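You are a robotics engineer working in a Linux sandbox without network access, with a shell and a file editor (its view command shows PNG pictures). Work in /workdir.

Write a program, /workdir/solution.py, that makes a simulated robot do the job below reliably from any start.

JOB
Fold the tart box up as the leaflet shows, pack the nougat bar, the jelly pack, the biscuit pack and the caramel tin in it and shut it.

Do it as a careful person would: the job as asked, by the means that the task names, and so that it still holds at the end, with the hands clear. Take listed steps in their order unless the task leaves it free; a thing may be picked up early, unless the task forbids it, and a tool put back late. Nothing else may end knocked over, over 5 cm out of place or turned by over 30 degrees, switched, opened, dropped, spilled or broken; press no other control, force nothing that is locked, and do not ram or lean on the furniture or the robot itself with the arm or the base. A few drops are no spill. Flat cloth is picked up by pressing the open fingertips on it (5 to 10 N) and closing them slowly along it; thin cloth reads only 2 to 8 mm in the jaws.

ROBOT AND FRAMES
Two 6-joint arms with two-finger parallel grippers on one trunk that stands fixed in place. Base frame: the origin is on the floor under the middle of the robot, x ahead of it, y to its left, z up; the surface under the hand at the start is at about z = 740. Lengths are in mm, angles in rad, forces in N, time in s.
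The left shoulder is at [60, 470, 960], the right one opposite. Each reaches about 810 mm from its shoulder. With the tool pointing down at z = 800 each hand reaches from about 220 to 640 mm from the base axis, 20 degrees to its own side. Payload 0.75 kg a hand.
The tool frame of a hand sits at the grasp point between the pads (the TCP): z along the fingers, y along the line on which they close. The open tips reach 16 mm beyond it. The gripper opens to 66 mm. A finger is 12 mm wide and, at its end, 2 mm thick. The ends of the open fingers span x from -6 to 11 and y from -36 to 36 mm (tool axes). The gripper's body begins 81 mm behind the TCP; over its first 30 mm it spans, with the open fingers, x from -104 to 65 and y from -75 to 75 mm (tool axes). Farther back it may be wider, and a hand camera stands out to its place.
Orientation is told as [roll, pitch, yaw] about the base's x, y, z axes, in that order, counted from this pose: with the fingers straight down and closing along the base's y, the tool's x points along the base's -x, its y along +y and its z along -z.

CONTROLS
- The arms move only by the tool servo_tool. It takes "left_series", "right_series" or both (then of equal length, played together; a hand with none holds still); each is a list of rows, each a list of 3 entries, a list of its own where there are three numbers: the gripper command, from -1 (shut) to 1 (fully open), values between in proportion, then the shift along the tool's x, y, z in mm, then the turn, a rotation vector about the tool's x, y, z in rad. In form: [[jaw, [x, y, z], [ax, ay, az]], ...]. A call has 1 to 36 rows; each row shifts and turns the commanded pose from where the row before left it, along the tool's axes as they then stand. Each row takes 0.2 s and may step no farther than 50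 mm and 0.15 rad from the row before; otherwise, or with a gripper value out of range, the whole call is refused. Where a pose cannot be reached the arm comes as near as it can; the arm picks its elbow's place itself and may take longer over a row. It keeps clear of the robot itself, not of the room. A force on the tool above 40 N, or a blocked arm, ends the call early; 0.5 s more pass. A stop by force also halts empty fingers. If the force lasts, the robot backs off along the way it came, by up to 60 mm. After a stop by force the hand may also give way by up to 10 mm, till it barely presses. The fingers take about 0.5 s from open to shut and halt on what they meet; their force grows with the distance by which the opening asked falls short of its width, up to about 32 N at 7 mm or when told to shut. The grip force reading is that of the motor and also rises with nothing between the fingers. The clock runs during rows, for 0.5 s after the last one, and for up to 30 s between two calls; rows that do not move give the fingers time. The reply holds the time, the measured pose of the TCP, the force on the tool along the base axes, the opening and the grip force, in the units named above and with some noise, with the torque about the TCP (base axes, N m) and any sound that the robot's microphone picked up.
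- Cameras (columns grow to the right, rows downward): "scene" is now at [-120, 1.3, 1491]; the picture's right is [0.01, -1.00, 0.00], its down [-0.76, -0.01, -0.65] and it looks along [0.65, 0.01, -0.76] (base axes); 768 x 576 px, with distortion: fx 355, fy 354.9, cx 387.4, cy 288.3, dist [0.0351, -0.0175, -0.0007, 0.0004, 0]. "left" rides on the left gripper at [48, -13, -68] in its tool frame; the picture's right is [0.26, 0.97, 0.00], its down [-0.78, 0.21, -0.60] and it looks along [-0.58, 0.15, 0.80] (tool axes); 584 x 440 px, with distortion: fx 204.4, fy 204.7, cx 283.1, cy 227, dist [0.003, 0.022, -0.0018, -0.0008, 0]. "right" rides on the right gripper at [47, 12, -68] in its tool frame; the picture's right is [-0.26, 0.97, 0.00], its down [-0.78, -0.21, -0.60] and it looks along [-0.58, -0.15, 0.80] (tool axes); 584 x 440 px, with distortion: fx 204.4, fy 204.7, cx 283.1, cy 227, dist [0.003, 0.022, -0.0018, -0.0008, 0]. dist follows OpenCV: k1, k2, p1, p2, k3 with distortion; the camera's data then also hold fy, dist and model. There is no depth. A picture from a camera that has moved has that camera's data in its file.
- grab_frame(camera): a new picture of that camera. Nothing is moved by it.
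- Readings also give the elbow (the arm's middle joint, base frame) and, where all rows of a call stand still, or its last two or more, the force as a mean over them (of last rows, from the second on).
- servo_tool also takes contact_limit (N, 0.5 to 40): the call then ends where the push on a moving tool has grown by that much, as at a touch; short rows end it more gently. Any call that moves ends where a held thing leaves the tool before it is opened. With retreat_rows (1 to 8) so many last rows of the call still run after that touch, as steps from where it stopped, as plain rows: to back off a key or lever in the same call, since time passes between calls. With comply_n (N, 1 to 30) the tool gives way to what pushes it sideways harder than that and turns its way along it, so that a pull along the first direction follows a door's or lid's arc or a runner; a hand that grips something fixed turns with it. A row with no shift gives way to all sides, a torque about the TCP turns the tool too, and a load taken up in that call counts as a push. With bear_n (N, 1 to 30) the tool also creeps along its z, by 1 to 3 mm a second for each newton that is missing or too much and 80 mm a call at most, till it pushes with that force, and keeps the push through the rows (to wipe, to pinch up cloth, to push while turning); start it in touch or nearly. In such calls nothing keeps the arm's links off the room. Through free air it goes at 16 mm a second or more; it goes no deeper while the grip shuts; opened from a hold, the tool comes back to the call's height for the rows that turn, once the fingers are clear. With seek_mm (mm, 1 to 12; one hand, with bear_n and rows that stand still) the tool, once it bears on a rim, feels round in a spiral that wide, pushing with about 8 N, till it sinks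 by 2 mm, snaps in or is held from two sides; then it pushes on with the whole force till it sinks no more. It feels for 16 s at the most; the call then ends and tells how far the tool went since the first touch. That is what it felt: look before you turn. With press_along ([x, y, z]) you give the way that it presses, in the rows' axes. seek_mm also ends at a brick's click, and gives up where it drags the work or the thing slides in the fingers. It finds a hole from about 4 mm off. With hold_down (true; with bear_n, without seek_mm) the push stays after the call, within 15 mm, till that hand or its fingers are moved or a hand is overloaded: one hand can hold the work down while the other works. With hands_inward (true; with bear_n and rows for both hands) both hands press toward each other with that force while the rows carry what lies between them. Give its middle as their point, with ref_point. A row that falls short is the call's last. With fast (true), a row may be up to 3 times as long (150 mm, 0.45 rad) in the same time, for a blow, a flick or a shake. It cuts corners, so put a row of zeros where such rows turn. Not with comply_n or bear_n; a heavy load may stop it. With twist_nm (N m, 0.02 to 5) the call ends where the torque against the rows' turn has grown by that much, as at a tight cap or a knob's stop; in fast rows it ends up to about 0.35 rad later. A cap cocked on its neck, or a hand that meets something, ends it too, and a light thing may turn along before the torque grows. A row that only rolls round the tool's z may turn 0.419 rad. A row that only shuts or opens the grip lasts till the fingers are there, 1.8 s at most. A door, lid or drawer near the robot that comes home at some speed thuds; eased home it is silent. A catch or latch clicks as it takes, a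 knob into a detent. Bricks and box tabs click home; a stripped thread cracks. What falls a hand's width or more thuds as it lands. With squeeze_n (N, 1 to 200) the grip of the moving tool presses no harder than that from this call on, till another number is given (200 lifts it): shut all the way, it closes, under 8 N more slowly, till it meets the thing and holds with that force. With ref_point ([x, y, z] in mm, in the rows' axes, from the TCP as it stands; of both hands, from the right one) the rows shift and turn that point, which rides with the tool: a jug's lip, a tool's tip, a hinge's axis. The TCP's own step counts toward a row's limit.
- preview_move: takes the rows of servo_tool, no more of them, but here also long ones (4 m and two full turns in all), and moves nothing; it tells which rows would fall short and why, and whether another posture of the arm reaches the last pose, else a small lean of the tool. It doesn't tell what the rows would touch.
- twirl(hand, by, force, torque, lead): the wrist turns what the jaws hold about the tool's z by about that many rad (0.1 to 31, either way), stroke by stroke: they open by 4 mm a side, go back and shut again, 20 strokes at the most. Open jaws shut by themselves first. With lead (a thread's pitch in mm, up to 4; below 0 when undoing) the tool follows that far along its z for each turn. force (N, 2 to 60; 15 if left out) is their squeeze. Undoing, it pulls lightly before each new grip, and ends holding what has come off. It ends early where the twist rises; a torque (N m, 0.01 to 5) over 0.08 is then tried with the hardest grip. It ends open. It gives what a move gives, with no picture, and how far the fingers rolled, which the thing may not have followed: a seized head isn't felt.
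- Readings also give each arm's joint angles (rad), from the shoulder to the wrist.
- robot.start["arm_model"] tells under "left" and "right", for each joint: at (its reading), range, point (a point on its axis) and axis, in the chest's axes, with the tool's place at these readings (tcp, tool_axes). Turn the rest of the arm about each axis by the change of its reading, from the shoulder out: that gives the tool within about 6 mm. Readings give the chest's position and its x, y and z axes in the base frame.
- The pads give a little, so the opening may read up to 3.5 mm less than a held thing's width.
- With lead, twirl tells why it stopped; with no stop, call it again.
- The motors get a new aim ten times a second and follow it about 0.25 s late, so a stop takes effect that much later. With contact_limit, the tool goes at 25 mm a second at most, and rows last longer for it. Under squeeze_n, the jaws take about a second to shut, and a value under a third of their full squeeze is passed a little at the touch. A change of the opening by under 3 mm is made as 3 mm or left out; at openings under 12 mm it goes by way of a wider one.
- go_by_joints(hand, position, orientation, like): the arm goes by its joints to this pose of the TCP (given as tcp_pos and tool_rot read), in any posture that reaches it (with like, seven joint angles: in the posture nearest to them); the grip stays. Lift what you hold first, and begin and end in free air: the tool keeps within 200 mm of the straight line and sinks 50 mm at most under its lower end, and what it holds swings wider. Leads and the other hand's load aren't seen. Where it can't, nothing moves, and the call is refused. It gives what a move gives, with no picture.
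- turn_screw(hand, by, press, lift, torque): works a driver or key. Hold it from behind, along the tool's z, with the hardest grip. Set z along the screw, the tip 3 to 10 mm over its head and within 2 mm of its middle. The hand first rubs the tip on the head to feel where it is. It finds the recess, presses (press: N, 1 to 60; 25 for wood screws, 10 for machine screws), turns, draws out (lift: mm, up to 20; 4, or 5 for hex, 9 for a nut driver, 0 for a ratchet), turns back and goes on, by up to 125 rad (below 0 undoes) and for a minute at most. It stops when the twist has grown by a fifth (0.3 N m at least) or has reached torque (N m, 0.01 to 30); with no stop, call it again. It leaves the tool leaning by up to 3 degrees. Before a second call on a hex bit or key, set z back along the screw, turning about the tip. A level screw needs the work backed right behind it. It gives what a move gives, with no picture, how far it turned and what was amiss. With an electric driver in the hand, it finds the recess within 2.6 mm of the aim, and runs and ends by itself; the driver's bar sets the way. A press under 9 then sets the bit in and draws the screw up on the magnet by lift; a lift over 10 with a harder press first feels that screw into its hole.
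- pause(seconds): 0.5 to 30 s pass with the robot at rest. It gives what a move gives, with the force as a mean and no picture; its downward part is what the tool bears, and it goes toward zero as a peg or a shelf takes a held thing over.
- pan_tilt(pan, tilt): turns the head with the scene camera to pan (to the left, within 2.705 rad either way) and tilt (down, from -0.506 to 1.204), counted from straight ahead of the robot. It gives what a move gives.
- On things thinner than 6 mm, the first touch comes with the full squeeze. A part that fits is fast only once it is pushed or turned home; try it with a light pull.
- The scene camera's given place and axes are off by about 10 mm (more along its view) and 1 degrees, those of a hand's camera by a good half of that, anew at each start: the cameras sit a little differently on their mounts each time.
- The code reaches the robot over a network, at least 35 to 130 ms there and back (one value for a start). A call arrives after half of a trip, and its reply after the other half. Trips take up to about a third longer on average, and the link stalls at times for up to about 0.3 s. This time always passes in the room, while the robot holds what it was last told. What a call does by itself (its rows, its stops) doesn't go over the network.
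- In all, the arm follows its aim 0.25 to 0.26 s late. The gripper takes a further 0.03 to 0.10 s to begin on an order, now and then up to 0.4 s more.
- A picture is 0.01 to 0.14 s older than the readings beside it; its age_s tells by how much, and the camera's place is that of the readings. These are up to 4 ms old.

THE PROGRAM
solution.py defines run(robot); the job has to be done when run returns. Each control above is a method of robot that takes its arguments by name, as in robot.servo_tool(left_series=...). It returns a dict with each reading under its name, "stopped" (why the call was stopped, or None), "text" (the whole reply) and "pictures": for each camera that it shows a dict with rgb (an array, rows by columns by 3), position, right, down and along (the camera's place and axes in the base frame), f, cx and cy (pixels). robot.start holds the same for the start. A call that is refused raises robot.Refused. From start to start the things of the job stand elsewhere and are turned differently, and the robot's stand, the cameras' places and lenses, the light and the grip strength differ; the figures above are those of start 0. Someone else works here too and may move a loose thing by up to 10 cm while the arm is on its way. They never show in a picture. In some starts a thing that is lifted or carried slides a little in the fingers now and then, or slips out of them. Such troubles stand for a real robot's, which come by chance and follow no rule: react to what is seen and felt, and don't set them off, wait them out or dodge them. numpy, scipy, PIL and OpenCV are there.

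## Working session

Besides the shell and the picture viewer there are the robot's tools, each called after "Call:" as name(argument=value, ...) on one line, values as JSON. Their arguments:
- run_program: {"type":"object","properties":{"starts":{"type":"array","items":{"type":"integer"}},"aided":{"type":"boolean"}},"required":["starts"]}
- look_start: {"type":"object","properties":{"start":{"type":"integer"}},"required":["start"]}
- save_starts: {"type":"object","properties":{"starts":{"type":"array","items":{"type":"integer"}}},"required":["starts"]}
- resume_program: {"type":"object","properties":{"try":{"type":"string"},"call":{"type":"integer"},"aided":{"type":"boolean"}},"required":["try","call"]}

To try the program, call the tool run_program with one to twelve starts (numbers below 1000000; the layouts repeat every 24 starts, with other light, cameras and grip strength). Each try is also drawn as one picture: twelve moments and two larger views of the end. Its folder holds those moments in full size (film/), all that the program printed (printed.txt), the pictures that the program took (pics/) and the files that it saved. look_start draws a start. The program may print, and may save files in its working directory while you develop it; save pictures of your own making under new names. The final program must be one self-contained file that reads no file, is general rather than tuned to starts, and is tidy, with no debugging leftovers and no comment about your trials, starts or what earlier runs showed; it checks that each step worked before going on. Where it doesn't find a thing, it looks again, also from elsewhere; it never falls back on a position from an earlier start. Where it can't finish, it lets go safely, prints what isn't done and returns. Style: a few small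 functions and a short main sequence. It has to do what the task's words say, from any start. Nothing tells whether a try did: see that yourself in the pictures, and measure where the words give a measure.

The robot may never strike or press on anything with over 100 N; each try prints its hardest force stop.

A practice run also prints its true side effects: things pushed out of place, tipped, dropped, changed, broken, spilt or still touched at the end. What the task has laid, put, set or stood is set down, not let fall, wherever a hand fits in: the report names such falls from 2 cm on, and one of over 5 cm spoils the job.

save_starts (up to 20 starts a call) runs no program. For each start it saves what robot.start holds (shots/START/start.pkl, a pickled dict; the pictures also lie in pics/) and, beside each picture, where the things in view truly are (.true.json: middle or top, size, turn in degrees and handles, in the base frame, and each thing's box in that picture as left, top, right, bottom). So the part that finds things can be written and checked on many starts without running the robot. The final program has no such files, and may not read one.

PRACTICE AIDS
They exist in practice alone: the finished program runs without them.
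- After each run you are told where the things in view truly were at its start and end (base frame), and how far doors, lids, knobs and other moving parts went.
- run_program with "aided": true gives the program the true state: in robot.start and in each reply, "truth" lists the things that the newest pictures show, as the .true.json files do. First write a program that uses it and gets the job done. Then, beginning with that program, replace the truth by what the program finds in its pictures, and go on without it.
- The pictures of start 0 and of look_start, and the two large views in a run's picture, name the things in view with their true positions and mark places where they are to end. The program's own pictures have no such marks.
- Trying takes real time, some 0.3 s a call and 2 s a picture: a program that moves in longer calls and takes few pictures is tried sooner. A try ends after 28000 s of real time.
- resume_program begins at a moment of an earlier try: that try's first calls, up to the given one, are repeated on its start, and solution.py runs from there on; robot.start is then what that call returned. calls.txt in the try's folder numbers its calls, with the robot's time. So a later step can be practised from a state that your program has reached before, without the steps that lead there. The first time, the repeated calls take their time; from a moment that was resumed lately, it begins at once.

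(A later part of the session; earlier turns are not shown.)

```bash
cd /workdir; cat dev/job.py
```

```text
from dbg import *
PICS=0
def pointer(arm,p,lean=0,away=None):
    """Attitude for poking at p: leaning towards the arm's shoulder (or 'away'), at least as far as reach asks."""
    home=(arm.shoulder-p)*vec(1,1,0); away=unit(home) if away is None else away
    for _ in range(90):
        if np.linalg.norm(home-away*215*sin(lean))<555: break
        if lean<47: lean+=1
        else: away=unit(away+unit(home)*.04)
    return attitude(-away*sin(lean)-UP*cos(lean),np.cross(UP,away),UP-away)
def rise(arm,height=90):
    p=arm.goal[0]
    if p[2]<TABLE+height-5: arm.go((None,None,None,UP*0),(vec(p[0],p[1],TABLE+height),))
def travel(arm,p,R,opening,height=90):
    rise(arm,height); arm.fly(vec(p[0],p[1],max(p[2],TABLE+height)),R,opening)
def hold(arm,at,away,lean,force=20):
    R=pointer(arm,at,lean,away); p=at+UP*2
    travel(arm,p,R,4); arm.go((p+UP*9,),(p+UP*3,),(p,),(None,None,None,-UP*force),step=22)
def park(arm):
    p=vec(330,np.sign(arm.shoulder[1])*400,950); travel(arm,p,pointer(arm,p),66)
class Section:
    """An upright plane across a crease: u counts outward from the crease, z up from the table."""
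    def __init__(s,origin,out,housing,pitch=0): s.origin,s.out,s.housing,s.pitch,s.bias=origin,out,housing,pitch,np.zeros(3)
    def fit(s,arm,u,tilt):
        """Leans the tool along the crease till the wrist is within reach."""
        way=-np.sign((arm.shoulder-s.origin)@s.housing)
        while abs(s.pitch)<25:
            p,R,_,_=s.way(0,u,30,tilt,0)
            if np.linalg.norm(p-R[:,2]*215-arm.shoulder)<588: break
            s.pitch+=way
        return s
    def way(s,finger,u,z,tilt,width,press=0,push=0,short=0):
        across=s.out*cos(tilt)+UP*sin(tilt); half=across*width/2*finger; force=-UP*press-s.out*push+s.bias
        along=(s.out*sin(tilt)-UP*cos(tilt))*cos(s.pitch)+s.housing*sin(s.pitch)
        return s.origin+s.out*u+UP*(z+5*abs(sin(s.pitch)))-half,attitude(along,across,s.housing),max(0,width-short),np.r_[force,np.cross(half,force)]
    def roll(s,inset,tilt,*rest,**more): return s.way(-1,-inset,3+2*max(0,sin(tilt)),tilt,*rest,**more)
    def inset(s,arm):
        p,R=arm.pose; return (s.origin-p)@s.out+abs(R[:,1]@s.out)*arm.width/2
def rim(length,angle): return vec(length*cos(angle)+1.5*sin(angle),length*sin(angle)-1.5*cos(angle)-1.5)
def span(length,inset,tilt,bite):
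    V=rim(length,np.arange(0,170,.2)).T+vec(inset,0); over=V@vec(-sin(tilt),cos(tilt))>=bite
    return V[over.argmax()]@vec(cos(tilt),sin(tilt)) if over.any() else 20
FIRST=((1,10,5,22),(9,15,10,22),(20,14,10,22),(36,9,6,15))
FAR=((1,10,4,24),(9,17,6,26),(20,17,6,26),(36,12,4,18))
LATER=((20,9,4,14),(45,6,4,12))
def stroke(g,arm,S,length,angle,steps,names,shut=False,dwell=0,verbose=0):
    r=unit((S.origin-arm.shoulder)*vec(1,1,0)); bias=(r*15-UP*10)*np.clip(3*r@S.out,0,1)*(1 if angle<8 else .7)
    ang=lambda:'+'.join(f'{g.angle(k):.0f}' for k in names)
    b0=g.box().centre; d=min(62-rim(length,angle)[0],22); t=-3; press=steps[0][3]; p,R,_,_=S.roll(d,t,66)
    if np.linalg.norm(arm.goal[0]-p)>40: travel(arm,p,R,66)
    arm.go((p+UP*9,R,66),(p+UP*3,),S.roll(d,t,66),S.roll(d,t,66,press-4),step=22)
    v=rim(length,angle)+vec(d,0); bite=v@vec(-sin(t),cos(t)); w=v@vec(cos(t),sin(t))
    arm.go(S.roll(d,t,w-1,press,short=8),(None,),squeeze_n=8); log=[f'w{arm.width:.0f} g{arm.grip:.0f} d{S.inset(arm):.0f}']
    for tilt,squeeze,push,press in steps:
        S.bias=bias
        slack=arm.width-span(length,d,t,bite); inset=S.inset(arm)
        arm.go(*[S.roll(inset,u,span(length,d,u,bite)+slack,press,push,9) for u in np.linspace(t,tilt,4)[1:]],angle=3,step=5,squeeze_n=squeeze); t=tilt
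        log.append(f'{t}:{ang()} w{arm.width:.0f} g{arm.grip:.0f} d{S.inset(arm):.0f} b{(g.box().centre-b0)@S.out:.0f}'+verbose*f' e{(arm.pose[0]-arm.goal[0])@np.c_[S.out,S.housing,UP]} F{np.round(arm.force@np.c_[S.out,S.housing,UP])}'); g.picture(arm.name) if PICS else 0
        if arm.grip<1 and angle<8: break
    S.bias=bias*0
    if shut:
        inset=S.inset(arm); n=int(arm.width/4)+1
        arm.go(*[S.roll(min(inset,max(3,(u-2)/cos(t))),t,u,8,short=4) for u in np.linspace(arm.width,2,n+1)[1:]],(None,),squeeze_n=25)
        log.append(f'shut:{ang()} w{arm.width:.0f} g{arm.grip:.0f} d{S.inset(arm):.0f}')
    if dwell and arm.width<8: g.take(g.robot.pause(seconds=dwell))
    inset=S.inset(arm); w=arm.width; n=int(max((66-w)/4.5,t/5))+1
    arm.go(S.roll(inset,t,w,5),*[S.roll(inset+3*k,t*(1-k),w+(66-w)*k,5) for k in np.linspace(0,1,n+1)[1:]],(S.roll(inset+3,0,66)[0]+UP*10,None,None,UP*0),squeeze_n=200)
    print(f'[{g.n}] p{S.pitch}',f'{angle:.0f}',(' | ','\n   ')[verbose].join(log),'->',ang())
def side(g,arm,s,first=FIRST):
    name=('left','right')[s>0]+' side'
    for k in range(6):
        B=g.box(); a=g.angle(name)
        if a>66 or k>1 and a<2: break
        stroke(g,arm,Section(B.at(86.5*s,-55,0),B.way(s,0,0),B.way(0,1,0)).fit(arm,22,-3),51.5,a,first if a<8 else LATER,[name],a>27,20)
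    print(g.state())
def ear(g,arm,s,e,top=140,dwell=0):
    B=g.box(); lr=('left','right')[s>0]; name=lr+(' front',' back')[e>0]+' ear'
    def spot(b): return B.at(s*(88-47*sin(b)+4*cos(b)),e*(88.2+47*cos(b)+4*sin(b)),13)
    R=pointer(arm,spot(-60),40,B.way(0,e,0)); travel(arm,spot(-70),R,0); arm.go((spot(-70),),(spot(-50),),(spot(-30),))
    log=[]
    for bs in ((-10,0,15,30),(45,60,75,90),np.linspace(90,top,5)[1:]):
        arm.go(*[(spot(b),) for b in bs],step=12); g.picture('scene'); log.append(f'{bs[-1]}:{g.angle(name):.0f}/{g.angle(lr+" side"):.0f}')
    if dwell: g.take(g.robot.pause(seconds=dwell))
    arm.go(*[(spot(b),) for b in (120,100,80,60)],(spot(50)+UP*70,)); print(f'[{g.n}]',name,log,g.state())
NAMES=['front wall','wall top','inner wall','left side','right side','left front ear','right front ear']
def say(g,arm,tag,names=NAMES):
    B=Frame(g.T['tart box']['centre'],g.T['tart box']['yaw'])
    print(f'[{g.n}]',tag,' '.join(f'{g.angle(k):.0f}'+'~'*('tart box '+k not in g.fresh) for k in names),'e',np.round(B.local(arm.pose[0])-B.local(arm.goal[0]))[1:],'w',arm.width,'F',np.round(arm.force@B.R)[1:],'box',g.T['tart box']['centre'])
def on(along,off,a): return along*cos(a)+off*sin(a),3+along*sin(a)-off*cos(a)
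def frontsec(g,near): B=g.box(); return Section(B.at(0,-91.6,0),B.way(0,-1,0),B.way(-near,0,0))
def sweep(g,arm,near):
    S=frontsec(g,near)
    p,R,_,_=S.way(1,120,2,-42,40); travel(arm,p,R,40); arm.go((p+UP*10,),(p,),S.way(1,102,2,-42,40),step=15); say(g,arm,'under')
    arm.go(*[S.way(1,*on(100,3,a),-42+a*.2,40) for a in range(5,96,9)],step=10); say(g,arm,'up'); g.take(g.robot.pause(seconds=4))
    arm.go(*[S.way(1,*on(100,3,a),-42+a*.2,66) for a in range(86,49,-9)],S.way(1,*on(135,3,50),-32,66)); say(g,arm,'off')
def crease(g,arm,near,low=0):
    S=frontsec(g,near); f=g.angle('front wall')
    travel(arm,*S.way(-1,*on(130,-17,f),f-86,40)[:2],40); arm.go(S.way(-1,*on(130,-17,f),f-86,40),S.way(-1,*on(44,-14,f),f-88,36),S.way(-1,*on(44,-3,f),f-88,12),step=12); say(g,arm,'astride')
    for part in np.linspace(0,1,13)[1:].reshape(3,4):
        arm.go(*[S.way(-1,*on(44,-1.5,f+(low-f)*k),f-88+(136-f)*k,12-3*k,12*k) for k in part],step=6,angle=4); say(g,arm,f'roll {part[-1]:.1f}')
    g.take(g.robot.pause(seconds=8))
    arm.go(*[S.way(-1,*on(44-10*k,-1.5-8*k,low+(30-low)*k),48-38*k,12+50*k) for k in np.linspace(0,1,7)[1:]]); say(g,arm,'open')
    rise(arm,110); say(g,arm,'off')
def tuck(g,arm,near):
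    S=frontsec(g,near); f=g.angle('front wall'); a0=max(f-8,4)
    p,R,_,_=S.way(1,on(70,3,a0)[0]+8,max(3,on(46,3,a0)[1]),-45,66); travel(arm,p,R,66,110); arm.go((p+UP*10,),(p,),step=15)
    for part in np.linspace(a0,84,9).reshape(3,3):
        arm.go(*[S.way(1,*on(45,3,a),-45,66) for a in part],step=8); say(g,arm,f'up {part[-1]:.0f}')
    for u,z,t,back in ((-28,72,-37,8),(-31,62,-24,7),(-33,56,-17,6),(-33,51,-12,5),(-31,42,-5,4),(-26,34,0,4),(-19,28,0,4),(-10,24,0,3)):
        arm.go(S.way(-1,u,z,t,(back-u)/cos(t),3),step=4,angle=4); say(g,arm,f'down {u,z}')
    arm.go(S.way(-1,-10,24,0,13,short=13),(None,),(None,)); say(g,arm,'pinch')
    g.save('pinched'); arm.go(S.way(-1,-25,24,0,45),(None,),(None,)); rise(arm); say(g,arm,'off')
def nudge(g,arm,s,Y=-50,e=-1):
    B=g.box(); p=B.at(s*112,Y,38); R=pointer(arm,p,25,B.way(0,e,0)); travel(arm,p,R,0); arm.go((p,),(B.at(s*91,Y,38),),(None,),(p,),step=10); rise(arm)
def lift(g,arm,near,top=32):
    S=frontsec(g,near); a,b=g.angle('wall top'),g.angle('inner wall')
    def grip(f,t,w,**k):
        u,z=on(58,0,f); return S.way(0,u+20*cos(90+t)+1.5,z+20*sin(90+t),t,w,**k)
    p,R,_,_=grip(0,a+b-90,40); travel(arm,p,R,40); arm.go((p,),grip(0,a+b-90,0),(None,),(None,),squeeze_n=20); say(g,arm,'grip')
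    arm.go(*[grip(f,a+b-90+f*.7,0) for f in np.linspace(0,top,6)[1:]],step=6); say(g,arm,'lifted'); g.take(g.robot.pause(seconds=4))
    arm.go(grip(top*.6,a+b-90+top*.45,0),(None,None,40),squeeze_n=200); rise(arm,110); say(g,arm,'off')
def press_side(g,arm,s,force,dwell,Y=-50):
    B=g.box(); name=('left','right')[s>0]+' side'
    def spot(a): return B.at(s*(86.5+42*cos(a)+5*sin(a)),Y,3+42*sin(a)-5*cos(a))
    R=pointer(arm,spot(55),25,B.way(0,-1,0)); travel(arm,spot(55),R,0); arm.go((spot(55),))
    arm.go(*[(spot(a),) for a in np.linspace(55,135,8)],step=10); log=[]
    for a,f in zip((140,144,148,152),force):
        arm.go((spot(a),None,None,B.way(-s*sin(a),0,cos(a))*f),(None,),(None,),(None,)); g.picture('scene'); log.append(f'{f}N:{g.angle(name):.1f} e{(arm.pose[0]-arm.goal[0])@B.R} F{np.round(arm.force@B.R)}')
    g.take(g.robot.pause(seconds=dwell)); print(name,*log,g.angle(name))
    arm.go((None,None,None,UP*0),*[(spot(a),) for a in np.linspace(140,60,6)],step=15); rise(arm)
def front(g,arm,near):
    S=frontsec(g,near)
    p,R,_,_=S.way(1,120,2,-36,0); travel(arm,p,R,0); arm.go((p+UP*10,),(p,),S.way(1,102,2,-36,0),step=15); say(g,arm,'under')
    arm.go(*[S.way(-1,98*cos(a)+2,3+98*sin(a),-36+a*.08,0) for a in range(8,73,8)],step=10); say(g,arm,'up')
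    arm.go(*[S.way(-1,30,94,-30,w) for w in np.linspace(0,46,5)[1:]]); say(g,arm,'open')
    for u,z,t,w in ((10,97,-30,46),(-8,93,-30,46),(-20,85,-30,46),(-27,75,-30,46),(-31,65,-28,44),(-33,56,-22,42),(-33,48,-12,39),(-31,41,-5,36),(-26,33,0,31),(-19,27,0,23),(-12,24,0,15)):
        arm.go(S.way(-1,u,z,t,w,4),step=5,angle=4); say(g,arm,f'over {u,z}')
    arm.go(S.way(-1,-10,24,0,13,short=13),(None,),(None,)); say(g,arm,'pinch')
    g.save('pinched'); arm.go(S.way(-1,-25,24,0,45),(None,),(None,)); rise(arm); say(g,arm,'off')
def front(g,arm,near):
    S=frontsec(g,near)
    p,R,_,_=S.way(1,120,2,-36,0); travel(arm,p,R,0); arm.go((p+UP*10,),(p,),S.way(1,102,2,-36,0),step=15); say(g,arm,'under')
    arm.go(*[S.way(-1,98*cos(a)+2,3+98*sin(a),-36+a*.08,0) for a in range(8,73,8)],step=10); say(g,arm,'up')
    arm.go(*[S.way(-1,30,95,-30,w) for w in np.linspace(0,56,6)[1:]]); say(g,arm,'open')
    for u,z,t,w in ((10,101,-30,56),(-8,100,-30,56),(-22,93,-30,56),(-34,82,-30,56),(-42,68,-28,58),(-45,56,-22,58),(-43,45,-12,53),(-37,35,-5,45),(-28,27,0,35),(-19,23,0,25),(-12,22,0,17)):
        arm.go(S.way(-1,u,z,t,w,2),step=5,angle=4); say(g,arm,f'over {u,z}')
    arm.go(S.way(-1,-10,22,0,13,short=13),(None,),(None,)); say(g,arm,'pinch'); g.picture('left'); g.picture('right')
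    arm.go(S.way(-1,-10,18,0,13,8,short=13),(None,),(None,)); say(g,arm,'down')
    g.save('pinched'); arm.go(S.way(-1,-25,24,0,45),(None,),(None,)); rise(arm); say(g,arm,'off')
def front(g,arm,near):
    S=frontsec(g,near)
    p,R,_,_=S.way(1,120,2,-36,0); travel(arm,p,R,0); arm.go((p+UP*10,),(p,),S.way(1,102,2,-36,0),step=15)
    arm.go(*[S.way(-1,98*cos(a)+2,3+98*sin(a),-36+a*.08,0) for a in range(8,73,8)],step=10)
    arm.go(*[S.way(-1,30,95,-30,w) for w in np.linspace(0,58,6)[1:]])
    arm.go(*[S.way(-1,u,z,t,w,2) for u,z,t,w in ((10,102,-30,58),(-8,102,-30,58),(-24,95,-30,58),(-37,83,-30,58),(-46,68,-28,62),(-50,54,-22,64))],step=6,angle=4); say(g,arm,'over')
    for u,z,t,w in ((-48,41,-12,60),(-42,29,-5,51),(-34,20,0,41),(-26,14,0,32),(-18,11,0,23)):
        arm.go(S.way(-1,u,z,t,w,6,-4),step=5,angle=4); say(g,arm,f'over {u,z}')
    arm.go(S.way(-1,-14,10,0,17,3,short=17),(None,),(None,)); say(g,arm,'pinch'); g.picture('left'); g.picture('scene'); print(g.state(),arm.grip)
    for t in (-5,-10,-15):
        arm.go(S.way(-1,-12,10-t*.3,t,15,0,short=15),(None,),(None,)); g.picture('scene'); say(g,arm,f'tilt {t}')
    g.save('pinched'); arm.go(S.way(-1,-25,24,0,45),(None,),(None,)); rise(arm); say(g,arm,'off')
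def front(g,arm,near):
    S=frontsec(g,near)
    p,R,_,_=S.way(1,120,2,-36,0); travel(arm,p,R,0); arm.go((p+UP*10,),(p,),S.way(1,102,2,-36,0),step=15)
    arm.go(*[S.way(-1,98*cos(a)+2,3+98*sin(a),-36+a*.08,0) for a in range(8,73,8)],step=10)
    arm.go(*[S.way(-1,30,95,-30,w) for w in np.linspace(0,58,6)[1:]])
    arm.go(*[S.way(-1,u,z,t,w,2) for u,z,t,w in ((10,102,-30,58),(-8,102,-30,58),(-24,95,-30,58),(-37,83,-30,58),(-46,68,-28,62),(-50,54,-22,64))],step=6,angle=4); say(g,arm,'over')
    arm.go(*[S.way(-1,u,z,t,w,6,-4) for u,z,t,w in ((-48,41,-12,60),(-42,29,-5,51),(-34,20,0,41),(-26,14,0,32),(-18,11,0,23))],step=5,angle=4); say(g,arm,'in')
    for k in range(4):
        arm.go(S.way(-1,-14+min(k,1)*4,10,0,17-min(k,1)*7,-2,-8,short=17),(None,),(None,)); say(g,arm,'pinch')
        if arm.width<9.5 and k: break
    arm.go(S.way(0,-3,12,0,30),(None,),(None,)); g.picture('scene'); say(g,arm,'open')
    arm.go(S.way(0,-3,75,0,30),S.way(0,-5,75,0,0),(None,),S.way(0,-5,60,0,0),S.way(0,-5,55,0,0)); g.picture('scene'); say(g,arm,'above')
    for f in (8,16,24):
        arm.go(S.way(0,-5,54,0,0,f),(None,),(None,)); g.picture('scene'); say(g,arm,f'press {f}')
    rise(arm); g.picture('scene'); say(g,arm,'off'); g.save('front')
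PANELS={'left side':((-86.5,-55),(-1,0),51.5),'right side':((86.5,-55),(1,0),51.5),'inner wall':((0,-149.5),(0,-1),50.2),
 'lid flap':((0,315.8),(0,1),43.5),'left lid wing':((-82,245),(-1,0),43.5),'right lid wing':((82,245),(1,0),43.5)}
def section(g,arm,name):
    B=g.box(); at,out,L=PANELS[name]; out=B.way(*out,0); along=np.cross(UP,out); o=B.at(*at,0)
    along=along*np.sign(along@(o-arm.shoulder))
    return Section(o,out,along).fit(arm,22,-3),L
def raise_panel(g,arm,name):
    for k in range(6):
        a=g.angle(name)
        if a>55 or k>2 and a<2: break
        S,L=section(g,arm,name); far=unit((S.origin-arm.shoulder)*vec(1,1,0))@S.out>.2
        stroke(g,arm,S,L,a,(FAR if far else FIRST) if a<8 else LATER,[name],a>27)
    print(g.state())
def press_panel(g,arm,name,top,dwell,force=12):
    S,L=section(g,arm,name); r=L-9; a0=min(55,g.angle(name)-18)
    def spot(a): return S.origin+S.out*(r*cos(a)+5*sin(a))+UP*(1.5+r*sin(a)-4*cos(a))
    away=S.housing*np.sign(S.housing@(arm.shoulder-S.origin))
    R=pointer(arm,spot(a0),15,away); travel(arm,spot(a0),R,0); arm.go((spot(a0),))
    arm.go(*[(spot(a),) for a in np.linspace(a0,top-10,9)],step=10); g.picture('scene'); log=[g.angle(name)]
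    arm.go((spot(top),None,None,(-S.out*sin(top)+UP*cos(top))*force),(None,),(None,),(None,)); g.picture('scene'); log.append(g.angle(name))
    if dwell: g.take(g.robot.pause(seconds=dwell))
    arm.go((None,None,None,UP*0),*[(spot(a),) for a in np.linspace(top-10,60,6)],step=15); rise(arm); print(f'[{g.n}]',name,log,g.state())

def lift_lid(g,arm,top=35):
    B=g.box(); S=Section(B.at(0,91.6,0),B.way(0,1,0),B.way(1,0,0)*np.sign(B.way(1,0,0)[0])); f=g.angle('lid flap')
    def grip(a,w,fl,r=24):
        u,z=224.2*cos(a)+r*cos(a+fl),1.5+224.2*sin(a)+r*sin(a+fl); return S.way(0,u,z,a+fl-90,w)
    p,R,_,_=grip(0,30,f); travel(arm,p,R,30); arm.go((p,),grip(0,0,f),(None,),(None,))
    for a in np.linspace(0,top,4)[1:]:
        arm.go(*[grip(b,0,f-b*.3) for b in np.linspace(a-top/3,a,4)[1:]],step=12); g.picture('scene'); print(a,g.state(),arm.width)
    g.take(g.robot.pause(seconds=4))
    arm.go(*[grip(b,0,f) for b in np.linspace(top*.8,top*.55,3)],grip(top*.55,40,f),(None,),grip(top*.55,40,f,80)); g.picture('scene'); print(g.state())
def lidsec(g): B=g.box(); return Section(B.at(0,91.6,0),B.way(0,1,0),B.way(1,0,0)*np.sign(B.way(1,0,0)[0]))
def lidstate(g,tag): g.picture('scene'); print(f'[{g.n}]',tag,' '.join(f"{g.angle(k):.1f}"+'~'*('tart box '+k not in g.fresh) for k in ('back wall','lid','lid flap','left lid wing','right lid wing')),g.T['tart box']['centre'],g.T['tart box']['tilt'])
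def lift2(g,arm,top,rel,dwell=4):
    S=lidsec(g); f=100; a0=(51*g.angle('back wall')+173*(g.angle('back wall')+g.angle('lid')))/224
    def grip(a,w,fl,r=24):
        u,z=223.2*cos(a)+r*cos(a+fl),1.5+223.2*sin(a)+r*sin(a+fl); return S.way(0,u,z,a+fl-90,w)
    p,R,_,_=grip(a0,30,f); travel(arm,grip(a0,30,f,70)[0],R,30); arm.go(grip(a0,30,f,70),(p,),grip(a0,0,f),(None,),(None,))
    arm.go(*[grip(b,0,f-b*.7) for b in np.linspace(a0,top,8)[1:]],step=12); lidstate(g,'top')
    g.take(g.robot.pause(seconds=dwell))
    arm.go(*[grip(b,0,f-b*.7*(b-rel)/(top-rel)) for b in np.linspace(top,rel,5)[1:]],step=12); lidstate(g,'release')
    arm.go(grip(rel,50,f),(None,),(None,)); lidstate(g,'open'); arm.go(grip(rel,50,f,80)); lidstate(g,'off')
def grip_front(g,arm):
    B=g.box(); S=Section(B.at(0,-88,0),B.way(0,-1,0),B.way(1,0,0)*np.sign(B.way(1,0,0)[0]))
    p,R,_,_=S.way(0,0,25,0,36); travel(arm,p,R,36,100); arm.go((p,),S.way(0,0,25,0,0),(None,),(None,),(None,None,None,-UP*6))
def shut(g,F,H):
    B=g.box(); out=B.way(0,1,0)
    def spot(u,z,f=0): p=B.at(0,91.6+u,z); return p,pointer(H,p,40,out),0,-UP*f
    def wall(a): return spot(205*cos(a)+3*sin(a),1.5+205*sin(a))
    def lid(a,f=0,r=150): return spot(r*cos(90+a)+5*sin(90+a),52.4+r*sin(90+a)-5*cos(90+a),f)
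    travel(H,*spot(250,14)[:3],110); H.go(spot(250,14),spot(205,14))
    for part in ((10,20,30),(40,50,60),(70,80,88)): H.go(*[wall(a) for a in part]); lidstate(g,f'wall {part[-1]}')
    for part in ((8,16,24),(32,40)): H.go(*[lid(a) for a in part]); lidstate(g,f'lid {part[-1]}')
    p=F.goal[0]; F.go((None,None,36,UP*0),(None,),(p+UP*45,),(p+UP*45-out*90,),(p+UP*120-out*130,)); lidstate(g,'F away')
    for part in ((48,56),(64,70),(76,82),(88,91)): H.go(*[lid(a) for a in part],step=15); lidstate(g,f'lid {part[-1]}')
    H.go(lid(91,5),(None,)); g.take(g.robot.pause(seconds=10)); lidstate(g,'pressed')
    for a in (88,84,78,60): H.go(lid(a),step=10); lidstate(g,f'back {a}')
def shut(g,F,H):
    B=g.box(); out=B.way(0,1,0)
    def spot(u,z,f=0): p=B.at(0,91.6+u,z); return p,pointer(H,p,40,out),0,-UP*f
    def wall(a): return spot(205*cos(a)+3*sin(a),1.5+205*sin(a))
    def lid(a,f=0,r=150): return spot(r*cos(90+a)+5*sin(90+a),52.4+r*sin(90+a)-5*cos(90+a),f)
    travel(H,*spot(250,14)[:3],110); H.go(spot(250,14),spot(205,14))
    H.go(*[wall(a) for a in range(10,91,10)],lid(6),lid(14)); lidstate(g,'upright')
    p=F.goal[0]; F.go((None,None,36,UP*0),(None,),(p+UP*45,),(p+UP*45-out*60,))
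    p=B.at(0,-98,36); R=pointer(F,p,30,-out); F.go((p+UP*30-out*30,R,0),(p-out*15,),(p,)); lidstate(g,'F away')
    for part in ((22,30,40),(48,56),(64,70),(76,82),(88,91)): H.go(*[lid(a) for a in part],step=15); lidstate(g,f'lid {part[-1]}')
    H.go(lid(91,5),(None,)); g.take(g.robot.pause(seconds=10)); lidstate(g,'pressed'); g.save('pressed')
    for a in (88,84,78,60): H.go(lid(a),step=10); lidstate(g,f'back {a}')
def grip_front(g,arm):
    B=g.box(); S=Section(B.at(0,-88.5,0),B.way(0,-1,0),B.way(1,0,0)*np.sign(B.way(1,0,0)[0]))
    p,R,_,_=S.way(0,0,54,-33,0); travel(arm,p,R,0,100); arm.go((p+UP*9,),(p+UP*3,),(p,),(None,None,None,-UP*25),step=22)
def shut(g,F,H):
    B=g.box(); out=B.way(0,1,0)
    def spot(u,z,f=0): p=B.at(0,91.6+u,z); return p,pointer(H,p,40,out),0,-UP*f
    def wall(a): return spot(205*cos(a)+3*sin(a),1.5+205*sin(a))
    def lid(a,f=0,r=150): return spot(r*cos(90+a)+5*sin(90+a),52.4+r*sin(90+a)-5*cos(90+a),f)
    travel(H,*spot(250,14)[:3],110); H.go(spot(250,14),spot(205,14))
    H.go(*[wall(a) for a in range(10,91,10)],lid(6),lid(14)); lidstate(g,'upright')
    for part in ((22,30,40),(48,56),(64,70),(76,82),(88,91)): H.go(*[lid(a) for a in part],step=15); lidstate(g,f'lid {part[-1]}')
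    H.go(lid(91,5),(None,)); g.take(g.robot.pause(seconds=10)); lidstate(g,'pressed'); g.save('pressed')
    for a in (88,84,78,60): H.go(lid(a),step=10); lidstate(g,f'back {a}')
def lift2(g,arm,top,rel,dwell=4):
    S=lidsec(g); f=g.angle('lid flap')+3
    def grip(a,w,fl,r=24):
        u,z=223.2*cos(a)+r*cos(a+fl),1.5+223.2*sin(a)+r*sin(a+fl); return S.way(0,u,z,a+fl-90,w)
    p,R,_,_=grip(0,30,f); travel(arm,grip(0,30,f,70)[0],R,30); arm.go(grip(0,30,f,70),(p,),grip(0,0,f),(None,),(None,))
    arm.go(*[grip(b,0,f-b*.5) for b in np.linspace(0,top,8)[1:]],step=12); lidstate(g,'top')
    g.take(g.robot.pause(seconds=dwell))
    arm.go(*[grip(b,0,f-b*.5*(b-rel)/(top-rel)) for b in np.linspace(top,rel,5)[1:]],step=12)
    arm.go(grip(rel,50,f),(None,),(None,),grip(rel,50,f,80)); lidstate(g,'off')
def lower_lid(g,H):
    B=g.box(); out=B.way(0,1,0)
    def spot(u,z,f=0): p=B.at(0,91.6+u,z); return p,pointer(H,p,40,out),0,-UP*f
    def wall(a): return spot(205*cos(a)+3*sin(a),1.5+205*sin(a))
    def lid(a,f=0,r=120): return spot(r*cos(90+a)+5*sin(90+a),52.4+r*sin(90+a)-5*cos(90+a),f)
    travel(H,*spot(250,14)[:3],110); H.go(spot(250,14),spot(205,14))
    H.go(*[wall(a) for a in range(10,91,10)],lid(6,r=150),lid(14,r=150)); lidstate(g,'upright')
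    H.go(*[lid(a) for a in range(22,63,8)],step=15); lidstate(g,'low'); g.take(g.robot.pause(seconds=5))
    H.go(*[lid(a) for a in range(54,13,-8)],spot(40,120),step=15); lidstate(g,'free')
def tuck(g,F,H):
    B=g.box(); out=B.way(0,1,0); S=Section(B.at(0,96,0),-out,B.way(1,0,0)*np.sign(B.way(1,0,0)[0]))
    p=B.at(0,101,42); H.go((p+out*25,pointer(H,p,40,out)),(p,),step=15); lidstate(g,'backed')
    def jaws(d,back,tilt,w,press=0): s=173.2-back; return S.way(-1,s*cos(d)-1.5*sin(d),52.3+s*sin(d)+1.5*cos(d),d+tilt,w,press)
    p=F.goal[0]; F.go((None,None,None,UP*0),(p+UP*15-out*15,),(p+UP*40-out*50,),(p+UP*170-out*50,)); lidstate(g,'F away')
    F.go(jaws(62,20,-55,66),jaws(54,20,-48,66),jaws(46,20,-40,66),jaws(36,20,-35,66),jaws(26,20,-35,66),step=15); lidstate(g,'on')
    F.go(jaws(25,28,-38,52),jaws(24,35,-40,37),(None,),step=5); lidstate(g,'folded'); print(F.width,F.grip)
    for d in (18,13,8): F.go(jaws(d,35,-40,37),step=6); lidstate(g,f'down {d}')
    F.go(jaws(8,35,-35,60),jaws(4,35,-32,66),jaws(0,35,-30,66),jaws(-1,35,-30,66,5),step=6); lidstate(g,'shut'); g.take(g.robot.pause(seconds=8))
    F.go(jaws(0,35,-30,66),(F.goal[0]+UP*60-out*20,),step=10); lidstate(g,'F off'); H.go((H.goal[0]+out*40+UP*40,)); lidstate(g,'H off'); g.take(g.robot.pause(seconds=20)); lidstate(g,'later')
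def lower_lid(g,H,again=False):
    S=lidsec(g)
    def wall(a): return S.way(-1,205*cos(a)+3*sin(a),1.5+205*sin(a),-38,0)
    def lid(a,r,w=0,t=-38): return S.way(-1,r*cos(90+a)+(1.5+2*(w==0))*sin(90+a),52.4+r*sin(90+a)-1.5*cos(90+a),t,w,300/r*sin(a),300/r*cos(a))
    if again: H.go(S.way(-1,70,170,-38,0),lid(0,140))
    else:
        travel(H,*S.way(-1,250,14,-38,0)[:3],110); H.go(S.way(-1,250,14,-38,0),S.way(-1,205,14,-38,0)); H.go(*[wall(a) for a in range(10,91,10)])
    H.go(lid(6,150),lid(14,145),*[lid(a,150-a*.7) for a in range(22,63,8)],step=15); lidstate(g,'low')
    g.show(H)
    H.go(lid(61,90,0,-22),lid(61,75,66,-20),lid(61,48,66,-20),lid(62,48,66,-38),step=8); lidstate(g,'open'); g.show(H); H.go(lid(62,48,60,-38),(None,)); lidstate(g,'straddle'); g.show(H)
def tuck(g,F,H):
    B=g.box(); out=B.way(0,1,0); S=Section(B.at(0,93,0),-out,B.way(1,0,0)*np.sign(B.way(1,0,0)[0]))
    def jaws(d,back,tilt,w,press=0): s=173.2-back; return S.way(-1,s*cos(d)-1.5*sin(d),52.3+s*sin(d)+1.5*cos(d),d+tilt,w,press)
    p=F.goal[0]; F.go((None,None,None,UP*0),(p+UP*10-out*15,),(p+UP*30-out*45,),(p+UP*135-out*45,)); lidstate(g,'F away')
    F.go(jaws(45,10,-55,66),jaws(39,15,-50,66),jaws(33,20,-45,66),jaws(26,20,-40,66),step=12); lidstate(g,'on')
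    F.go(jaws(25,28,-40,52),jaws(24,35,-37,36.5),(None,),step=5); lidstate(g,'folded'); print(F.width,F.grip)
    for d in (18,13,10.5): F.go(jaws(d,35,-37,36.5),step=6); lidstate(g,f'down {d}')
    F.go(jaws(10,35,-25,48),jaws(10,35,-18,66),step=6); lidstate(g,'let go'); F.go(jaws(4,35,-15,66,3),jaws(0,35,-15,66,4),jaws(-1,35,-15,66,7),step=6); lidstate(g,'shut'); g.take(g.robot.pause(seconds=8))
    F.go(jaws(0,35,-15,66),(F.goal[0]+UP*60-out*10,),step=10); lidstate(g,'F off'); H.go((H.goal[0]+out*10+UP*5,None,66,UP*0),(H.goal[0]+out*50+UP*70,)); lidstate(g,'H off'); g.take(g.robot.pause(seconds=20)); lidstate(g,'later')
```

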